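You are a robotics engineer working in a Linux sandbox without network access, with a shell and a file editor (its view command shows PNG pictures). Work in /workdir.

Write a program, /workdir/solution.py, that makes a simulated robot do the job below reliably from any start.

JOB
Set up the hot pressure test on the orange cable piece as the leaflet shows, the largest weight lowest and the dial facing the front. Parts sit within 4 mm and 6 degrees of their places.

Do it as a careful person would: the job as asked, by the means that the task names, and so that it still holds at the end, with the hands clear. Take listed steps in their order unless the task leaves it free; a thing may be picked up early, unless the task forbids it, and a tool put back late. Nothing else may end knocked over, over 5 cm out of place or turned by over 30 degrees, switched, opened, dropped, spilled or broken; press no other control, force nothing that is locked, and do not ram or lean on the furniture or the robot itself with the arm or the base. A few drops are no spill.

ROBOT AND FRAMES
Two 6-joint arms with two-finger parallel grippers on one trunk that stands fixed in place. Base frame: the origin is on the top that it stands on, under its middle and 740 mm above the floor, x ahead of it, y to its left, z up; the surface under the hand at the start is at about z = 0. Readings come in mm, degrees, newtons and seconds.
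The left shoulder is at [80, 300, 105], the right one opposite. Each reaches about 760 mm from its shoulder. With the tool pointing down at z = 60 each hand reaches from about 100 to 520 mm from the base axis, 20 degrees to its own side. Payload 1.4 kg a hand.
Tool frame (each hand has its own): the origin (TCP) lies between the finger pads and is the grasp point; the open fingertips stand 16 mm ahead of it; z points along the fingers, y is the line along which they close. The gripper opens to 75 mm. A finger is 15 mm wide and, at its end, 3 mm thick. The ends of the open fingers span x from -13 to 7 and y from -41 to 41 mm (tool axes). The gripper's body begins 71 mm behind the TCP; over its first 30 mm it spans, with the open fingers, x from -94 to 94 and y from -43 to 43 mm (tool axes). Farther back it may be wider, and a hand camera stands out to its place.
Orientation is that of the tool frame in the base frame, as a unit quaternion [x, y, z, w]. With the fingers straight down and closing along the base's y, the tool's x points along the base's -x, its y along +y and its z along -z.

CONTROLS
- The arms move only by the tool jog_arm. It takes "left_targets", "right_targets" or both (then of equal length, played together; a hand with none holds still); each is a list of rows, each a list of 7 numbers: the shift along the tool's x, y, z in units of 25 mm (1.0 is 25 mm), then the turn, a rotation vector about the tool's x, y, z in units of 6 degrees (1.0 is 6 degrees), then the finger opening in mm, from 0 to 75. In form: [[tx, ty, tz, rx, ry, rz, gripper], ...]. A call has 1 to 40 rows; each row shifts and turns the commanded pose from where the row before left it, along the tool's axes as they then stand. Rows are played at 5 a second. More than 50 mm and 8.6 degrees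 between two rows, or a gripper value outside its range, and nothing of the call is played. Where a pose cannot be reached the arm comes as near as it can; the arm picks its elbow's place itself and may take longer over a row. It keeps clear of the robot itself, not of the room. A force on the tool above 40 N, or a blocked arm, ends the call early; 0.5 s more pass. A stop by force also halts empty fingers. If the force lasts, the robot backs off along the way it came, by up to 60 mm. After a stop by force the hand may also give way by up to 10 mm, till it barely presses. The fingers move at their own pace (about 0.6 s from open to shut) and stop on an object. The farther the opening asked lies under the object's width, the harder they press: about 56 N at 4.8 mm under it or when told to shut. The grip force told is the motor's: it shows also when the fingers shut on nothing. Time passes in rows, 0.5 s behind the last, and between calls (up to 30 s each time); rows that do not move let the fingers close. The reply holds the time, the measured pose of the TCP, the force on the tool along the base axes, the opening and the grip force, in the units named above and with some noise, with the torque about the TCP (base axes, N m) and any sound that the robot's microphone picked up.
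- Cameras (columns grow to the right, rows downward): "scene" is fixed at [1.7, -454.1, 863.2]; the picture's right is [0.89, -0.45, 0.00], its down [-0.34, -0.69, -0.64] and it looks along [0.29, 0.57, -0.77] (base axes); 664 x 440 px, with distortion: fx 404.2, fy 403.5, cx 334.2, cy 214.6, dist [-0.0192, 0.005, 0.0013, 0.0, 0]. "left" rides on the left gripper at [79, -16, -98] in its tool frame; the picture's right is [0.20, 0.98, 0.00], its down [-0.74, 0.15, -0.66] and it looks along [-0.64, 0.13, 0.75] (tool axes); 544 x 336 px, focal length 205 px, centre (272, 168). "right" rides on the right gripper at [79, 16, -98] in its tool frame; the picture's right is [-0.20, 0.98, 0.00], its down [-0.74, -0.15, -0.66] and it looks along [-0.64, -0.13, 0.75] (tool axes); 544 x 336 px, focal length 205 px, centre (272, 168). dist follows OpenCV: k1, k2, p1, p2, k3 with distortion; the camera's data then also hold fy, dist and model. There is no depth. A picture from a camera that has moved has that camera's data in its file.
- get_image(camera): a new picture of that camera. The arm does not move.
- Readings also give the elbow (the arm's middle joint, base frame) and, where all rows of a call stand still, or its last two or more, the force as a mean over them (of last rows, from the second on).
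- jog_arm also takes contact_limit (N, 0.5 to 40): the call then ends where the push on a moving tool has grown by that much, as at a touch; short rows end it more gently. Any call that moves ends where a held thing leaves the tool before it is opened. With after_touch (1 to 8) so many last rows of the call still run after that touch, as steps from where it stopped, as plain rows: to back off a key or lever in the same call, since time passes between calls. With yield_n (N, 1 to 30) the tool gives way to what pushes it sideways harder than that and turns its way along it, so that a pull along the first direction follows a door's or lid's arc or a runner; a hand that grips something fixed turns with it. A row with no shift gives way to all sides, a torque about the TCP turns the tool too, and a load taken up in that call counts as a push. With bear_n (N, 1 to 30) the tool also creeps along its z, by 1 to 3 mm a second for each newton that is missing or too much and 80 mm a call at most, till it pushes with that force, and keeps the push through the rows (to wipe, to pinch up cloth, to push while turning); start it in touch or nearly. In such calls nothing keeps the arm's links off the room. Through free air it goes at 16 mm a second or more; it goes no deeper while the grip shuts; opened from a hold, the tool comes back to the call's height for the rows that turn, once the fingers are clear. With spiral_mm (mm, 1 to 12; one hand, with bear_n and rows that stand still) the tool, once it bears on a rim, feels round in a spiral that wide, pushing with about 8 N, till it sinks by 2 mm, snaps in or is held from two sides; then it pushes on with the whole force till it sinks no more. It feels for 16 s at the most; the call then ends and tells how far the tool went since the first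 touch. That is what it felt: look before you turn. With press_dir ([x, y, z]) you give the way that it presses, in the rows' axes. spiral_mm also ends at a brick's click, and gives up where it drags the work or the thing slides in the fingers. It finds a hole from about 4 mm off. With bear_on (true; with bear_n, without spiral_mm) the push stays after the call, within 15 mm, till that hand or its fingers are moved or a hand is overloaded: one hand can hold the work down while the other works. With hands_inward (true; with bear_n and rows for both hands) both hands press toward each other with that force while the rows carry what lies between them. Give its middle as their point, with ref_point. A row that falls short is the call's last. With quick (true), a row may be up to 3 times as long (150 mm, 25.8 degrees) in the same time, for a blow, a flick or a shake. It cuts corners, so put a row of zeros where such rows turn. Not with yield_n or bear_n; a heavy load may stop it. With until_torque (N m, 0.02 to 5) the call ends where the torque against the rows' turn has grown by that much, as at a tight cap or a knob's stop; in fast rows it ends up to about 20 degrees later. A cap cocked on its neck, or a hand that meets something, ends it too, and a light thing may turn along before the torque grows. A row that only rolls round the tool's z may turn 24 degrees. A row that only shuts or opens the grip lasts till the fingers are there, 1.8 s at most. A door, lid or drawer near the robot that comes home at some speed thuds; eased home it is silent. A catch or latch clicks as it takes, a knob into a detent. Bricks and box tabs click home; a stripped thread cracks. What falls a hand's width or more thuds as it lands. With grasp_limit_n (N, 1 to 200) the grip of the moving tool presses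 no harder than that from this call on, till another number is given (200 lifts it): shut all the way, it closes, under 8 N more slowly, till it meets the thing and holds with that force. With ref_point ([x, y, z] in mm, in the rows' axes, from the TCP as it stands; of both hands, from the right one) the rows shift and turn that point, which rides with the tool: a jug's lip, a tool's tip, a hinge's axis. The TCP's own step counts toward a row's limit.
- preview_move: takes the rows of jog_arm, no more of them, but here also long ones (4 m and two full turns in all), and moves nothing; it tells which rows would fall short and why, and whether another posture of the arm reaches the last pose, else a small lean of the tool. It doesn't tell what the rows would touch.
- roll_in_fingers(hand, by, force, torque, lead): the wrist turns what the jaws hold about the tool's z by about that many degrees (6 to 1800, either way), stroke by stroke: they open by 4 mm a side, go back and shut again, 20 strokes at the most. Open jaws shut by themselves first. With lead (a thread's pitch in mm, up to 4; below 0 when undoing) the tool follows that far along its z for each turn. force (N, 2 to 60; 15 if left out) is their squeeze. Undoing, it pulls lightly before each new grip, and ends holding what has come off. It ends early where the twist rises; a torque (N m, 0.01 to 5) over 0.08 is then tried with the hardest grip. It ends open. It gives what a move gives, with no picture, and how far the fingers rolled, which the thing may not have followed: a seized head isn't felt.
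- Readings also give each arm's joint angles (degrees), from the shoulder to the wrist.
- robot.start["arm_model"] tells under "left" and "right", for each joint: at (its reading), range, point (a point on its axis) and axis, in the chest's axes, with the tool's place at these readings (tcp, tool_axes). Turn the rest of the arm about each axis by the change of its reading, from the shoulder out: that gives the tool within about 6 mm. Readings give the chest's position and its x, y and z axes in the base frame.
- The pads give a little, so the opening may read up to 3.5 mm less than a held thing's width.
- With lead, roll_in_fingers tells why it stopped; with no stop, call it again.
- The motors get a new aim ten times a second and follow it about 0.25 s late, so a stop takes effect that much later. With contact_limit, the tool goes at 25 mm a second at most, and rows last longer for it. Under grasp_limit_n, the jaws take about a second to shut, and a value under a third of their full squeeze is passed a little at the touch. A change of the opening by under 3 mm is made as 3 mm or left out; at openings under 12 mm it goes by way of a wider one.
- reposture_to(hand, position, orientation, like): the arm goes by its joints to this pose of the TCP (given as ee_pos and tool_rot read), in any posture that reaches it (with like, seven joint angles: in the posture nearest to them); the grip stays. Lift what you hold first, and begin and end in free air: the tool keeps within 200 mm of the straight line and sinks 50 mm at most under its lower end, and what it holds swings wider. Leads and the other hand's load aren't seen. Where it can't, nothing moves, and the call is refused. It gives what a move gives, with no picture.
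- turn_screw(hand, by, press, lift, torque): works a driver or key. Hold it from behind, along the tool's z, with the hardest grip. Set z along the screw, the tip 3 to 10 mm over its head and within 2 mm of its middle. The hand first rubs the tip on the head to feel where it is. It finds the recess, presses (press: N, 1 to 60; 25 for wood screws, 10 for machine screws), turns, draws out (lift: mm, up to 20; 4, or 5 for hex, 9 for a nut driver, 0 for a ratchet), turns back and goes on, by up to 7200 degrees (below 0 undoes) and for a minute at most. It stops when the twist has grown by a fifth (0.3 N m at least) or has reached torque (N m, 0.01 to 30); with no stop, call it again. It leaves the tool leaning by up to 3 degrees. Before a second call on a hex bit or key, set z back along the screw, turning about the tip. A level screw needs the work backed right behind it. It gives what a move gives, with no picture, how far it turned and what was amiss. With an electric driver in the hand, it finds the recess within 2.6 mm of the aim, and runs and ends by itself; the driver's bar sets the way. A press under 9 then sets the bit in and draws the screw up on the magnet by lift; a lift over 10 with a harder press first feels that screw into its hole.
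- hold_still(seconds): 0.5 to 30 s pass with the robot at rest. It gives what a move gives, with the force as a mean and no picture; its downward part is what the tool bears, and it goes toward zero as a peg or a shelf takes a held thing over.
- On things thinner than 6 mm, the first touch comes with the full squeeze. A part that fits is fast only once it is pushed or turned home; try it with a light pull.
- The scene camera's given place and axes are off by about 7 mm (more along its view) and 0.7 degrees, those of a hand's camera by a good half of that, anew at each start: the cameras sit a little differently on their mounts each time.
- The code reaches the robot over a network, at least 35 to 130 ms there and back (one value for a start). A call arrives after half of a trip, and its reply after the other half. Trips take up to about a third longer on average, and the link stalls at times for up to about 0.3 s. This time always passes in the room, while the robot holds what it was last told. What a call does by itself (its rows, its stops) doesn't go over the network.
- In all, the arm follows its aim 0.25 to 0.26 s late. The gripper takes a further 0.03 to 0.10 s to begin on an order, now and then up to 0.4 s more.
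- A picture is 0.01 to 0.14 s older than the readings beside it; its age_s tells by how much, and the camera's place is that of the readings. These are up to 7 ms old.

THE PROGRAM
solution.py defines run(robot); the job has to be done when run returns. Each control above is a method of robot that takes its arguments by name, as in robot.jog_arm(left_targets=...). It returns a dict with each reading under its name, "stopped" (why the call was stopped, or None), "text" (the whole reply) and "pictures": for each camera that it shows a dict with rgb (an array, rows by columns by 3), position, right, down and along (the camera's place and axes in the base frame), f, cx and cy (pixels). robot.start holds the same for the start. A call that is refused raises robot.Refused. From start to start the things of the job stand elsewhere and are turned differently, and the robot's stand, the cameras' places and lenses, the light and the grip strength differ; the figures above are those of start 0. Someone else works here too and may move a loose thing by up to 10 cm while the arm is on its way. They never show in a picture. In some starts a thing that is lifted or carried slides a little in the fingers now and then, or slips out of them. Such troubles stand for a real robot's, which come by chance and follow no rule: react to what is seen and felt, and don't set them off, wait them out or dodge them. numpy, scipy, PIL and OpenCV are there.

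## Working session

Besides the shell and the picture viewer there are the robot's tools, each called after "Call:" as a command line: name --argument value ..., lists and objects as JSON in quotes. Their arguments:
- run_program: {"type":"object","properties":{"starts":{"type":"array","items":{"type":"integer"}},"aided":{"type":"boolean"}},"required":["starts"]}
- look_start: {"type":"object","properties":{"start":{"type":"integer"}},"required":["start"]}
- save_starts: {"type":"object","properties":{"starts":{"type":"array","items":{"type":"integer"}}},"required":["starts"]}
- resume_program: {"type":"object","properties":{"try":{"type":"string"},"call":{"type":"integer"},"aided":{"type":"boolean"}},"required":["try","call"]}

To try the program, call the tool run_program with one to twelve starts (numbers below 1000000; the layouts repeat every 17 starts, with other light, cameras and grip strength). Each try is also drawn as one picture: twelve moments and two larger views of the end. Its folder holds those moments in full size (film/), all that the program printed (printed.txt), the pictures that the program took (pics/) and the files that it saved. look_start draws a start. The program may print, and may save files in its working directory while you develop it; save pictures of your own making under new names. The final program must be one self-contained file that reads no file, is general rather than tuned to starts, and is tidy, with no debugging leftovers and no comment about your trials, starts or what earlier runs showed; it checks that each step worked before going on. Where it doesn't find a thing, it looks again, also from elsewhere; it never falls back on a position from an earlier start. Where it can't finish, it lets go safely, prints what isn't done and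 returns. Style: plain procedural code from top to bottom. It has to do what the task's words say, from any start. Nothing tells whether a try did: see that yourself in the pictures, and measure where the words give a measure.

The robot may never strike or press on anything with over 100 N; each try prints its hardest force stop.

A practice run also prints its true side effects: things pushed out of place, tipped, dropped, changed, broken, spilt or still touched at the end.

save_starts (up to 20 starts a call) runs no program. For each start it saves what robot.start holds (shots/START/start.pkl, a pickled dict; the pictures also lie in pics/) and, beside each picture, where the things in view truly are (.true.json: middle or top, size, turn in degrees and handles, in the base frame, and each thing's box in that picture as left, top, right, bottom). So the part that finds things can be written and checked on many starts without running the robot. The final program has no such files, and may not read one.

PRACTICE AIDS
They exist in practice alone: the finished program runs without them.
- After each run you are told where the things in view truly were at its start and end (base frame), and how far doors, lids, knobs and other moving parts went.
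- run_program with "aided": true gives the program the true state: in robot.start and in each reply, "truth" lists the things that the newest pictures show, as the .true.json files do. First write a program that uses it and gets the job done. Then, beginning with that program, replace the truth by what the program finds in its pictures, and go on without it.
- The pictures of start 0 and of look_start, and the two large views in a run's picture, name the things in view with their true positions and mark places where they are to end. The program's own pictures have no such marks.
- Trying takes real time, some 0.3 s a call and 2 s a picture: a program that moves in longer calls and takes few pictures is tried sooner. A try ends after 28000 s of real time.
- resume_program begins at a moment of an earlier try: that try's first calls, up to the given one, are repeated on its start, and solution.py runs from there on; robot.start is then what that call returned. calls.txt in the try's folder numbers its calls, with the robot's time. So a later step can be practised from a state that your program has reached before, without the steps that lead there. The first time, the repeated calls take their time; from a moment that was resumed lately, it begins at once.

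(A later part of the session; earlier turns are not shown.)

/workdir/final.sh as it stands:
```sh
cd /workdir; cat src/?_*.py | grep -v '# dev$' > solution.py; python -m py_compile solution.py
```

```bash
cd /workdir; bash final.sh; cat solution.py | sed -n 1,560p
```

```text
"""Set up the hot pressure test rig: rods, cable, yoke, three weights, bridge and dial gauge.

The wrist cameras fit the outlines of the parts. One Kalman filter holds the places of all things
together with the errors of both arms and cameras. Units are mm and degrees; poses are 4 x 4 matrices,
and most functions also take stacks of them.
"""
from functools import cache

import cv2
import numpy as np
from scipy.ndimage import distance_transform_edt
from scipy.spatial import ConvexHull
from scipy.spatial.transform import Rotation


# ---------------------------------------------------------------- poses

def unit(v):
    return v / (np.linalg.norm(v, axis=-1, keepdims=True) + 1e-12)


def frame(position, rotation=np.eye(3)):
    position = np.asarray(position, float)
    pose = np.zeros(np.broadcast_shapes(position.shape[:-1], rotation.shape[:-2]) + (4, 4))
    pose[..., :3, :3], pose[..., :3, 3], pose[..., 3, 3] = rotation, position, 1
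    return pose


def shift(x=0, y=0, z=0):
    return frame(np.stack(np.broadcast_arrays(x, y, z), -1))


def turn(axis, degrees):
    angle = np.radians(degrees)
    i, j = {'x': (1, 2), 'y': (2, 0), 'z': (0, 1)}[axis]
    pose = np.tile(np.eye(4), np.shape(angle) + (1, 1))
    pose[..., i, i] = pose[..., j, j] = np.cos(angle)
    pose[..., j, i], pose[..., i, j] = np.sin(angle), -np.sin(angle)
    return pose


def inverse(pose):
    back = np.swapaxes(pose[..., :3, :3], -1, -2)
    return frame(-(back @ pose[..., :3, 3:])[..., 0], back)


def carry(pose, points):
    return np.asarray(points) @ np.swapaxes(pose[..., :3, :3], -1, -2) + pose[..., None, :3, 3]


def moved(pose, step):
    """The pose shifted by step[:3] and turned by step[3:] about its own origin, in its parent's axes."""
    step = np.asarray(step, float)
    spin = Rotation.from_rotvec(np.radians(step[..., 3:]).reshape(-1, 3)).as_matrix()
    return frame(pose[..., :3, 3] + step[..., :3], spin.reshape(step.shape[:-1] + (3, 3)) @ pose[..., :3, :3])


def step_between(start, end):
    spin = end[..., :3, :3] @ np.swapaxes(start[..., :3, :3], -1, -2)
    angles = np.degrees(Rotation.from_matrix(spin.reshape(-1, 3, 3)).as_rotvec())
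    return np.concatenate([end[..., :3, 3] - start[..., :3, 3], angles.reshape(spin.shape[:-1])], -1)


def nudge(step):
    return moved(np.eye(4), step)


def straight(start, end, pace=12, spin=4):
    """Poses on the straight way from start (left out) to end."""
    step = step_between(start, end)
    count = int(max(np.linalg.norm(step[:3]) / pace, np.linalg.norm(step[3:]) / spin)) + 1
    return moved(start, np.outer(np.arange(1, count + 1) / count, step))


# ---------------------------------------------------------------- shapes

TABLE, BLUE, RED, ORANGE, BRASS, WOOD, STEEL, PALE, DARK, MIRROR, ROBOT = range(11)
BOX_EDGES = [(0, 1), (2, 3), (4, 5), (6, 7), (0, 2), (1, 3), (4, 6), (5, 7), (0, 4), (1, 5), (2, 6), (3, 7)]


def hull(corners, colour, edges=()):
    corners = np.array(corners, float)
    return dict(planes=np.unique(ConvexHull(corners).equations.round(6), axis=0), corners=corners, colour=colour,
                lines=[corners[list(edge)] for edge in edges])


def box(xs, ys, zs, colour):
    return hull([[x, y, z] for x in xs for y in ys for z in zs], colour, BOX_EDGES)


def cylinder(start, end, radius, colour, bore=0, rims=(0, 1)):
    start, end = np.array(start, float), np.array(end, float)
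    w = unit(end - start)
    u = unit(np.cross(w, [0.36, 0.48, 0.8]))
    axes = np.array([u, np.cross(w, u), w])
    angles = np.arange(12) * np.pi / 6
    ring = radius * np.c_[np.cos(angles), np.sin(angles)] @ axes[:2]
    return dict(start=start, length=np.linalg.norm(end - start), axes=axes, radius=radius, bore=bore, rims=rims,
                colour=colour, corners=np.vstack([start + ring, end + ring]))


def post(x, low, high, radius, colour, bore=0, rims=(0, 1)):
    return cylinder([x, 0, low], [x, 0, high], radius, colour, bore, rims)


def vee_half(side):
    section = ((0, 12), (16, 12), (16, 43), (13, 43), (0, 30))
    edges = [(2, 3), (4, 5), (6, 7), (2, 4), (3, 5), (6, 8), (7, 9)]
    return hull([[side * x, y, z] for x, z in section for y in (-28, 28)], STEEL, edges)


ROD = [post(0, 0, 137, 6, STEEL), post(0, 137, 153, 4, STEEL, rims=(1,))]
SHAPES = {
    'base': [box((-85, 85), (-50, 50), (3, 12), BLUE), vee_half(-1), vee_half(1),
             post(-55, 12, 41.3, 12.8, BLUE, 6.6), post(55, 12, 41.3, 12.8, BLUE, 6.6)],
    'holder': [box((-90, 90), (-35, 35), (0, 48), WOOD)],
    'rest': [box((-115, 115), (-40, 40), (0, 12), WOOD)],
    'bridge': [box((-70, 70), (-12, 12), (0, 12), RED), post(0, 12, 22, 8.5, BRASS, 5),
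               post(-55, 11.9, 12.1, 5.2, MIRROR, rims=(1,)), post(55, 11.9, 12.1, 5.2, MIRROR, rims=(1,))],
    'cable': [cylinder([-50, 0, 0], [50, 0, 0], 11, ORANGE), cylinder([-50.1, 0, 0], [50.1, 0, 0], 9.5, STEEL)],
    'yoke': [post(-55, 4.3, 33.7, 10.9, BRASS, 7), post(55, 4.3, 33.7, 10.9, BRASS, 7),
             box((-45.6, 45.6), (-11.4, 11.4), (12, 24), STEEL), post(0, 24, 74.3, 4.9, STEEL),
             box((-14, 14), (-0.5, 0.5), (0, 12), DARK)],
    'large weight': [post(0, 0, 12, 26, BRASS, 5.8)],
    'medium weight': [post(0, 0, 9.5, 21, BRASS, 5.8)],
    'small weight': [post(0, 0, 8, 16, BRASS, 5.8)],
    'gauge': [cylinder([0, -10, 21], [0, -5, 21], 26.5, DARK), cylinder([0, -10.1, 21], [0, -9, 21], 24, PALE),
              cylinder([0, -5, 21], [0, 9.9, 21], 25.4, MIRROR, rims=()),
              cylinder([0, 9.8, 21], [0, 10, 21], 25.5, PALE, rims=(1,)),
              post(0, -14, -4, 7, STEEL), post(0, -37, -14, 4, STEEL), post(0, -54, -37, 1.75, STEEL),
              post(0, 46, 54, 3.5, STEEL)],
    'outer rod': ROD,
    'inner rod': ROD,
}
NAMES = list(SHAPES)
FIXTURES = ('base', 'holder', 'rest')
RODS = ('outer rod', 'inner rod')
WEIGHTS = ('large weight', 'medium weight', 'small weight')

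# One finger in sections along the tool's z: z, far x, near x and thickness.
FINGER = np.array([[16.5, -7, 6.5, 2.5], [-10.7, -20, 6.5, 7.2], [-47, -56, 6.5, 22.5], [-66, -94, 6.5, 26]])
HAND_BODY = [box((-90, 10), (-62, 62), (-96, -62), ROBOT), post(-44, -190, -96, 32, ROBOT)]
FRAMEWORK = [post(-20, 0, 900, 30, ROBOT), post(-20, 0, 100, 46, ROBOT), box((-75, 35), (-55, 55), (0, 6), ROBOT)] + [
    cylinder([60, y, 0], [60, y, top], radius, ROBOT) for y in (-300, 300) for radius, top in ((56, 45), (42, 150))]


def hand_shape(gap):
    return HAND_BODY + [
        hull([[x, side * (gap / 2 + y), z] for z, far, near, thick in FINGER[k:k + 2]
              for x in (far, near) for y in (0, thick)], ROBOT) for side in (-1, 1) for k in range(3)]


def distance(solid, points):
    """Roughly how far the points lie outside the solid; below 0 inside."""
    if 'planes' in solid:
        return (points @ solid['planes'][:, :3].T + solid['planes'][:, 3]).max(-1)
    local = (points - solid['start']) @ solid['axes'].T
    return np.maximum(np.hypot(local[..., 0], local[..., 1]) - solid['radius'],
                      np.abs(local[..., 2] - solid['length'] / 2) - solid['length'] / 2)


def entry(solid, eye, rays, grow):
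    """The t at which eye + t * ray enters the solid, or infinity."""
    with np.errstate(all='ignore'):
        if 'planes' in solid:
            planes = solid['planes']
            slope = rays @ planes[:, :3].T
            t = (grow - planes[:, :3] @ eye - planes[:, 3]) / slope
            near, far = np.where(slope < 0, t, -np.inf).max(1), np.where(slope >= 0, t, np.inf).min(1)
        else:
            e, d = solid['axes'] @ (eye - solid['start']), rays @ solid['axes'].T
            a, b = d[:, 0] ** 2 + d[:, 1] ** 2, d[:, :2] @ e[:2]
            root = np.sqrt(b * b - a * (e[:2] @ e[:2] - (solid['radius'] + grow) ** 2))
            foot, top = (-grow - e[2]) / d[:, 2], (solid['length'] + grow - e[2]) / d[:, 2]
            near = np.maximum((-b - root) / a, np.minimum(foot, top))
            far = np.minimum((root - b) / a, np.maximum(foot, top))
        return np.where((near < far) & (near > 0), near, np.inf)


def outline(shape, eye, spacing):
    """Points on the edges, rims and flanks of a shape as seen from eye, their directions and their solids."""
    points, directions, ends = [], [], []
    for solid in shape:
        lines = list(solid.get('lines', ()))
        if solid.get('rims'):
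            u, v, w = solid['axes']
            for radius in filter(None, (solid['radius'], solid['bore'])):
                angles = np.linspace(0, 2 * np.pi, max(int(6.3 * radius / spacing), 10), endpoint=False)[:, None]
                for rim in solid['rims']:
                    points.append(solid['start'] + rim * solid['length'] * w
                                  + radius * (np.cos(angles) * u + np.sin(angles) * v))
                    directions.append(np.cos(angles) * v - np.sin(angles) * u)
            x, y, _ = solid['axes'] @ (eye - solid['start'])
            for side in (-1, 1):
                angle = np.arctan2(y, x) + side * np.arccos(min(solid['radius'] / (np.hypot(x, y) + 1e-9), 1))
                foot = solid['start'] + solid['radius'] * (np.cos(angle) * u + np.sin(angle) * v)
                lines.append((foot, foot + solid['length'] * w))
        for a, b in lines:
            count = int(np.linalg.norm(b - a) / spacing + 0.5)
            points.append(a + np.outer((np.arange(count) + 0.5) / max(count, 1), b - a))
            directions.append(np.tile(unit(b - a), (count, 1)))
        ends.append(sum(map(len, points)))
    return np.vstack(points), np.vstack(directions), np.searchsorted(ends, np.arange(ends[-1]), 'right')


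def corners(shape):
    return np.vstack([solid['corners'] for solid in shape])


# ---------------------------------------------------------------- the arms

SIDE = {'left': 1, 'right': -1}
LOWEST = np.array([-148, -88, 2, -88, -88, -118.])
HIGHEST = np.array([148, 118, 175, 88, 88, 118.])
FLANGE = turn('y', 90) @ shift(44, 0, 166.3)
DOWN = turn('y', 180)


def arm_foot(hand):
    return shift(60, 300 * SIDE[hand])


def links(q):
    """Frames of shoulder, elbow, wrist, hand and tool over the arm's foot, for joint angles q."""
    shoulder = turn('z', q[..., 0]) @ shift(20, 0, 105) @ turn('y', q[..., 1])
    elbow = shoulder @ shift(z=264) @ turn('y', q[..., 2] - 90)
    wrist = elbow @ shift(245, 0, 60) @ turn('y', q[..., 3])
    hand = wrist @ shift(74) @ turn('z', q[..., 4])
    return shoulder, elbow, wrist, hand, hand @ turn('x', q[..., 5]) @ FLANGE


def wrist_motor(frames):
    """The middle of the motor that stands out sideways from the wrist."""
    return frames[3][..., :3, :] @ [0, 0, 60, 1]


def joint_angles(tool):
    """Joint angles for a tool pose over the arm's foot; NaN where it is out of reach."""
    hand = tool @ inverse(FLANGE)
    x, y, z = np.moveaxis(hand[..., :3, 3], -1, 0)
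    swing = np.degrees(np.arctan2(y, x))
    local = turn('z', -swing) @ hand
    yaw = np.degrees(np.arcsin(np.clip(local[..., 1, 0], -1, 1)))
    pitch = np.arctan2(-local[..., 2, 0], local[..., 0, 0])
    roll = np.degrees(np.arctan2(-local[..., 1, 2], local[..., 1, 1]))
    out, up = np.hypot(x, y) - 20 - 74 * np.cos(pitch), z - 105 + 74 * np.sin(pitch)
    upper, lower = 264, np.hypot(245, 60)
    with np.errstate(invalid='ignore'):
        bend = np.arccos((out ** 2 + up ** 2 - upper ** 2 - lower ** 2) / (2 * upper * lower))
    lift = np.degrees(np.arctan2(out, up) - np.arctan2(lower * np.sin(bend), upper + lower * np.cos(bend)))
    elbow = np.degrees(bend + np.arctan2(60, 245))
    return np.stack([swing, lift, elbow, np.degrees(pitch) + 90 - lift - elbow, yaw, roll], -1)


def joint_room(q):
    return np.nan_to_num(np.minimum(q - LOWEST, HIGHEST - q).min(-1), nan=-99)


def gravity_torques(q):
    frames = links(q)
    at = [f[..., :3, 3] for f in frames]
    masses = [(1.3, (at[0] + at[1]) / 2), (1.0, (at[1] + at[2]) / 2), (0.45, (at[2] + at[3]) / 2),
              (1.1, 0.72 * at[3] + 0.28 * at[4])]
    torques = np.zeros(np.shape(q))
    for k, axis in enumerate((1, 1, 1, 2)):
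        moment = sum(mass * (centre - at[k]) for mass, centre in masses[k:]) * 9.81e-3
        torques[..., k + 1] = moment[..., 0] * frames[k][..., 1, axis] - moment[..., 1] * frames[k][..., 0, axis]
    return torques


# ---------------------------------------------------------------- the filter

# Each arm's errors: foot, joint zeros, sag per N m, what wanders with the posture, and the camera's seat.
FOOT, ZERO, SAG, WANDER, SEAT = (slice(k, k + 6) for k in range(0, 30, 6))
ARM_SPREAD = np.array([7, 7, 4, .7, .7, .7] + [1.5] * 6 + [0, .15, .25, .5, .5, 0]
                      + [.7, .7, .7, .17, .17, .17] + [3, 3, 5, .3, .3, .3])
SLOT = {'left': slice(0, 30), 'right': slice(30, 60)}
SLOT.update({name: slice(60 + 6 * k, 66 + 6 * k) for k, name in enumerate(NAMES)})
MEAN = np.zeros(60 + 6 * len(NAMES))
COVARIANCE = np.zeros((len(MEAN), len(MEAN)))
ARMS = {}
THINGS = {}


def true_tool(hand, q, state=MEAN):
    errors = state[..., SLOT[hand]]
    bent = q + errors[..., ZERO] + errors[..., SAG] * gravity_torques(q)
    return arm_foot(hand) @ nudge(errors[..., FOOT]) @ links(bent)[-1] @ nudge(errors[..., WANDER])


def angles_for(hand, tool):
    """The joint readings at which the tool truly has this pose."""
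    errors = MEAN[SLOT[hand]]
    q = joint_angles(inverse(arm_foot(hand) @ nudge(errors[FOOT])) @ tool @ inverse(nudge(errors[WANDER])))
    q = q - errors[ZERO]
    return q - errors[SAG] * gravity_torques(q - errors[SAG] * gravity_torques(q))


def pose_of(name, state=MEAN):
    """Where a hand or a thing is. Each thing is kept relative to what bears it."""
    if name is None:
        return np.eye(4)
    if name in ARMS:
        return true_tool(name, ARMS[name]['q'], state)
    thing = THINGS[name]
    return pose_of(thing['on'], state) @ moved(thing['pose'], state[..., SLOT[name]])


def camera_seat(hand, state=MEAN):
    return ARMS[hand]['seat'] @ nudge(state[..., SLOT[hand]][..., SEAT])


def camera_of(hand, state=MEAN):
    return pose_of(hand, state) @ camera_seat(hand, state)


def put(name, on, pose, spread):
    """Start anew with a thing at this pose on its bearer, with this uncertainty."""
    THINGS.setdefault(name, {}).update(on=on, pose=pose, lost=False, sightings=0, misses=0)
    MEAN[SLOT[name]] = COVARIANCE[SLOT[name]] = COVARIANCE[:, SLOT[name]] = 0
    loosen(name, spread)


def loosen(name, spread):
    COVARIANCE[SLOT[name], SLOT[name]] += np.diag(np.square(spread, dtype=float))


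def linearised(pose_function):
    """A pose as the filter expects it, and how it changes with each entry of the state."""
    poses = pose_function(MEAN + np.vstack([np.zeros(len(MEAN)), 0.01 * np.eye(len(MEAN))]))
    return poses[0], step_between(poses[0], poses[1:]).T / 0.01


def absorb(slopes, information, pull, floor):
    """Kalman update by a measured pose, trusted no further than the spread floor."""
    cap = np.linalg.inv(np.eye(6) + information @ floor)
    information, pull = cap @ information, cap @ pull
    cross = COVARIANCE @ slopes.T
    gain = cross @ np.linalg.inv(np.eye(6) + information @ slopes @ cross)
    MEAN[:] += gain @ pull
    COVARIANCE[:] -= gain @ information @ cross.T
    COVARIANCE[:] = (COVARIANCE + COVARIANCE.T) / 2


def note_tool(hand, tool):
    """Note an arm's reading. What was learnt in one posture fades with the way gone since."""
    arm = ARMS[hand]
    q = joint_angles(inverse(arm_foot(hand)) @ tool)
    keep = np.exp(-np.linalg.norm(q - arm.get('q', q)) / 90)
    index = np.arange(len(MEAN))[SLOT[hand]][WANDER]
    MEAN[index] *= keep
    COVARIANCE[index] *= keep
    COVARIANCE[:, index] *= keep
    COVARIANCE[index, index] += (1 - keep ** 2) * ARM_SPREAD[WANDER] ** 2
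    arm.update(q=q, reading=tool)


def take_readings(reply):
    for hand, arm in ARMS.items():
        note_tool(hand, frame(reply[hand + '_ee_pos'], Rotation.from_quat(reply[hand + '_tool_rot']).as_matrix()))
        arm.update(gap=reply[hand + '_finger_gap'], force=np.array(reply[hand + '_wrist_force']))


def camera_reading(picture):
    axes = np.array([picture['right'], picture['down'], picture['along']]).T
    return frame(picture['position'], Rotation.from_matrix(axes).as_matrix())


def arm_shape(hand):
    """The links of an arm as it stands, in the base frame."""
    frames = [arm_foot(hand) @ f for f in links(ARMS[hand]['q'])]
    shoulder, elbow, wrist, root, _ = (f[:3, 3] for f in frames)
    parts = [(shoulder, elbow, 50), (elbow, wrist, 50), (wrist, root, 42), (root, wrist_motor(frames), 34),
             (root, camera_of(hand)[:3, 3], 25)]
    return [cylinder(a - 25 * unit(b - a), b + 28 * unit(b - a), radius, ROBOT) for a, b, radius in parts]


# ---------------------------------------------------------------- pictures

def ramp(values, zero, one):
    return np.clip((values - zero) / (one - zero), 0, 1)


def project(hand, points):
    focal, cx, cy = ARMS[hand]['lens']
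    return points[..., :2] / np.maximum(points[..., 2:], 1) * focal + [cx, cy]


def rays_through(hand, pixels):
    focal, cx, cy = ARMS[hand]['lens']
    return np.concatenate([(pixels - [cx, cy]) / focal, np.ones(pixels.shape[:-1] + (1,))], -1)


def on_level(hand, pixels, height):
    """Where the rays through these pixels meet a level plane, and how far they go to it."""
    camera = camera_of(hand)
    rays = unit(rays_through(hand, pixels)) @ camera[:3, :3].T
    way = (height - camera[2, 3]) / np.minimum(rays[..., 2], -1e-3)
    return camera[:3, 3] + way[..., None] * rays, np.abs(way)


def develop(hand, rgb):
    """A picture with maps of how well each pixel suits each colour, white-balanced on the green top."""
    soft = cv2.GaussianBlur(rgb.astype(np.float32), (0, 0), 0.6) + 1
    pixels = np.dstack(np.meshgrid(np.arange(0, rgb.shape[1], 4), np.arange(0, rgb.shape[0], 4)))
    sample = soft[::4, ::4]
    green = (sample[..., 1] > np.maximum(1.04 * sample[..., 2], sample[..., 0])) & (sample[..., 1] > 55)
    green &= (on_level(hand, pixels, 0)[1] < 600) & (sample[..., 2] > 0.6 * sample[..., 1])
    if green.sum() > 200:
        ARMS[hand]['top colour'] = np.median(sample[green], 0)
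    balanced = soft * np.float32([115, 145, 120] / ARMS[hand].get('top colour', np.array([115, 145, 120])))
    hue, saturation, value = cv2.split(cv2.cvtColor(balanced, cv2.COLOR_RGB2HSV))
    hue = (hue + 30) % 360 - 30
    vivid = ramp(saturation, 0.22, 0.36) * ramp(saturation * value, 7, 16)

    def band(a, b, c, d):
        return vivid * np.minimum(ramp(hue, a, b), ramp(hue, d, c))

    maps = np.zeros((ROBOT + 1,) + hue.shape, np.float32)
    tint = np.log(balanced / np.float32([115, 145, 120]))
    off = np.hypot(tint[..., 0] - tint[..., 1], tint[..., 2] - tint[..., 1])
    maps[TABLE] = ramp(off, 0.2, 0.09) * ramp(value, 70, 100)
    maps[BLUE] = band(175, 195, 235, 250)
    maps[RED] = band(-25, -15, 7, 12)
    maps[ORANGE] = band(4, 9, 21, 26)
    maps[WOOD] = np.maximum(band(19, 24, 37, 43), band(19, 24, 50, 65) * ramp(value, 130, 100))
    maps[BRASS] = band(30, 36, 66, 85)
    maps[STEEL] = np.clip(1 - maps[TABLE] - np.maximum(maps[BLUE], band(-25, -15, 66, 85)), 0, 1)
    maps[PALE] = maps[STEEL] * ramp(value, 75, 110)
    maps[DARK] = ramp(value, 90, 55)
    return dict(hand=hand, soft=soft * np.float32(145 / np.median(soft[..., 1].max(1))), maps=maps)


def in_picture(picture, pixels, border=3):
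    height, width = picture['soft'].shape[:2]
    return ((pixels > border) & (pixels < [width - 1 - border, height - 1 - border])).all(-1)


def suits(picture, colour, pixels):
    _, height, width = picture['maps'].shape
    at = np.rint(pixels).astype(int)
    return picture['maps'][colour, at[..., 1].clip(0, height - 1), at[..., 0].clip(0, width - 1)]


def scenery(hand, names):
    """What the camera has before it: shape, pose in the camera, and the margin that it hides."""
    back = inverse(camera_of(hand))
    other = 'left' if hand == 'right' else 'right'
    scene = [(hand_shape(ARMS[h]['gap']), back @ pose_of(h), margin) for h, margin in ((hand, 1.5), (other, 10))]
    return scene + [(FRAMEWORK + arm_shape(other), back, 8)] + [
        (SHAPES[name], back @ pose_of(name), -0.3) for name in names]


def cast(scene, rays):
    """How far along each ray the first solid lies, and its colour."""
    nearest, colours = np.full(len(rays), np.inf), np.full(len(rays), TABLE)
    slopes = rays[:, :2] / rays[:, 2:]
    for shape, pose, grow in scene:
        eye, local = inverse(pose)[:3, 3], rays @ pose[:3, :3]
        for solid in shape:
            ends = carry(pose, solid['corners'])
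            span = ends[:, :2] / np.maximum(ends[:, 2:], 1)
            if (ends[:, 2].max() < 0 or (span.min(0) > slopes.max(0) + 0.05).any()
                    or (span.max(0) < slopes.min(0) - 0.05).any()):
                continue
            t = entry(solid, eye, local, grow)
            colours[t < nearest] = solid['colour']
            nearest = np.minimum(nearest, t)
    return nearest, colours


def silhouette(picture, shape, pose):
    """Mask of the pixels that a shape takes up at this pose in the camera, with a small margin."""
    mask = np.zeros(picture['soft'].shape[:2], np.uint8)
    for ends in (carry(pose, solid['corners']) for solid in shape):
        if ends[:, 2].min() > 5:
            cv2.fillConvexPoly(mask, cv2.convexHull(np.rint(project(picture['hand'], ends)).astype(np.int32)), 1)
    return widened(mask, 2)


def widened(mask, pixels):
    return cv2.dilate(np.uint8(mask), np.ones((2 * pixels + 1, 2 * pixels + 1))) > 0


def covered(picture, names):
    """Mask of the pixels that the robot and these things take up."""
    hand = picture['hand']
    height, width = picture['soft'].shape[:2]
    if 'robot' not in picture:
        pixels = np.dstack(np.meshgrid(np.arange(1.5, width, 4), np.arange(1.5, height, 4)))
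        hit = np.isfinite(cast(scenery(hand, []), rays_through(hand, pixels.reshape(-1, 2)))[0])
        picture['robot'] = widened(cv2.resize(np.uint8(hit.reshape(pixels.shape[:2])), (width, height)), 2)
    return np.any([picture['robot']] + [silhouette(picture, shape, pose) for shape, pose, _ in scenery(hand, names)[3:]], 0)


def backdrop(picture, taken):
    """Mask of the stretches without green that are too wide to be a part, such as the leaflet and the wall."""
    hand, (height, width) = picture['hand'], taken.shape
    scale = on_level(hand, np.dstack(np.meshgrid(np.arange(width), np.arange(height))), 0)[1] / ARMS[hand]['lens'][0]
    green = cv2.morphologyEx(np.uint8(picture['maps'][TABLE] > 0.5), cv2.MORPH_OPEN, np.ones((3, 3))) > 0
    core = (distance_transform_edt(~green) * scale > 48) & ~taken
    return distance_transform_edt(~core) * scale < 52


def contour(picture, shape, pose, scene):
    """The visible outline: points, normals in the picture, the colours due on both sides, the solids,
    and the pixels that each point stands for."""
    hand = picture['hand']
    spacing = max(np.linalg.norm(carry(pose, corners(shape)).mean(0)), 100) / ARMS[hand]['lens'][0] * 2.5
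    points, directions, solids = outline(shape, inverse(pose)[:3, 3], spacing)
    seen = carry(pose, points)
    pixels = project(hand, seen)
    along = project(hand, seen + 0.1 * directions @ pose[:3, :3].T) - pixels
    normals = unit(along)[:, ::-1] * [1, -1]
    keep = np.flatnonzero((seen[:, 2] > 25) & in_picture(picture, pixels) & (np.hypot(*along.T) * seen[:, 2] > 4))
    sides = np.zeros((2, 0), int)
    if len(keep):
        rays = np.vstack([rays_through(hand, pixels[keep] + side * normals[keep]) * seen[keep, 2:]
                          for side in (0, -1.5, 1.5)])
        nearest, colours = (a.reshape(3, -1) for a in cast(scene + [(shape, pose, -0.3)], rays))
        clear = (nearest[0] > 1) & ((nearest[1:] > 1) | (colours[1:] != ROBOT)).all(0)
        keep, sides = keep[clear], colours[1:, clear]
    return points[keep], normals[keep], sides, solids[keep], np.hypot(*along[keep].T) * spacing / 0.1


def find_edges(picture, pixels, normals, sides, reach):
    """Look along each normal for the edge: its offset in pixels and how convincing it is."""
    pitch = max(0.5, reach / 10)
    offsets = np.arange(-round(reach / pitch) - 5, round(reach / pitch) + 6) * pitch
    line = pixels[:, None] + offsets[:, None] * normals[:, None]
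    profile = 0
    for aside in (-0.8, 0, 0.8):
        at = np.float32(line + aside * normals[:, None, ::-1] * [1, -1])
        profile = profile + cv2.remap(picture['soft'], at[..., 0], at[..., 1], cv2.INTER_CUBIC,
                                      borderMode=cv2.BORDER_REPLICATE) / 3
    change = profile[:, 2:] - profile[:, :-2]
    grey = change.mean(2, keepdims=True)
    strength = np.sqrt(np.sum((change - 0.65 * grey) ** 2, 2))
    before, here, after = strength[:, 3:-5], strength[:, 4:-4], strength[:, 5:-3]
    lean = suits(picture, sides[0][:, None], line) - suits(picture, sides[1][:, None], line)
    count = here.shape[1]
    split = sum(lean[:, 5 - k:5 - k + count] - lean[:, 5 + k:5 + k + count] for k in (2, 3, 4)) / 3
    plain = (sides[0] == sides[1])[:, None]
    benefit = np.where((sides == STEEL).any(0), 0.55, 0.25)[:, None]
    merit = here / (here + 4) * np.where(plain, 0.5 * (reach < 5), np.clip(benefit + split, 0.05, 1))
    merit = merit * (here >= before) * (here >= after) * in_picture(picture, line[:, 5:-5], 1)
    best = np.arange(len(pixels)), (merit * np.exp(-(offsets[5:-5] / reach) ** 2)).argmax(1)
    fine = (before - after)[best] / np.minimum((before - 2 * here + after)[best], -1e-6)
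    return offsets[5:-5][best[1]] + pitch / 2 * fine.clip(-1, 1), merit[best]


def pixel_slopes(hand, seen, normals, origin):
    """How far points move along their normals for each entry of a step about origin."""
    push = np.c_[normals, -np.sum(normals * seen[:, :2], 1) / seen[:, 2]] * ARMS[hand]['lens'][0] / seen[:, 2:]
    return np.c_[push, np.radians(np.cross(seen - origin, push))]


def fit(picture, shape, start, prior, scene, widest=20):
    """Fit a shape's pose in the camera to the picture's edges, from start with covariance prior."""
    hand, pose, reach = picture['hand'], start, None
```

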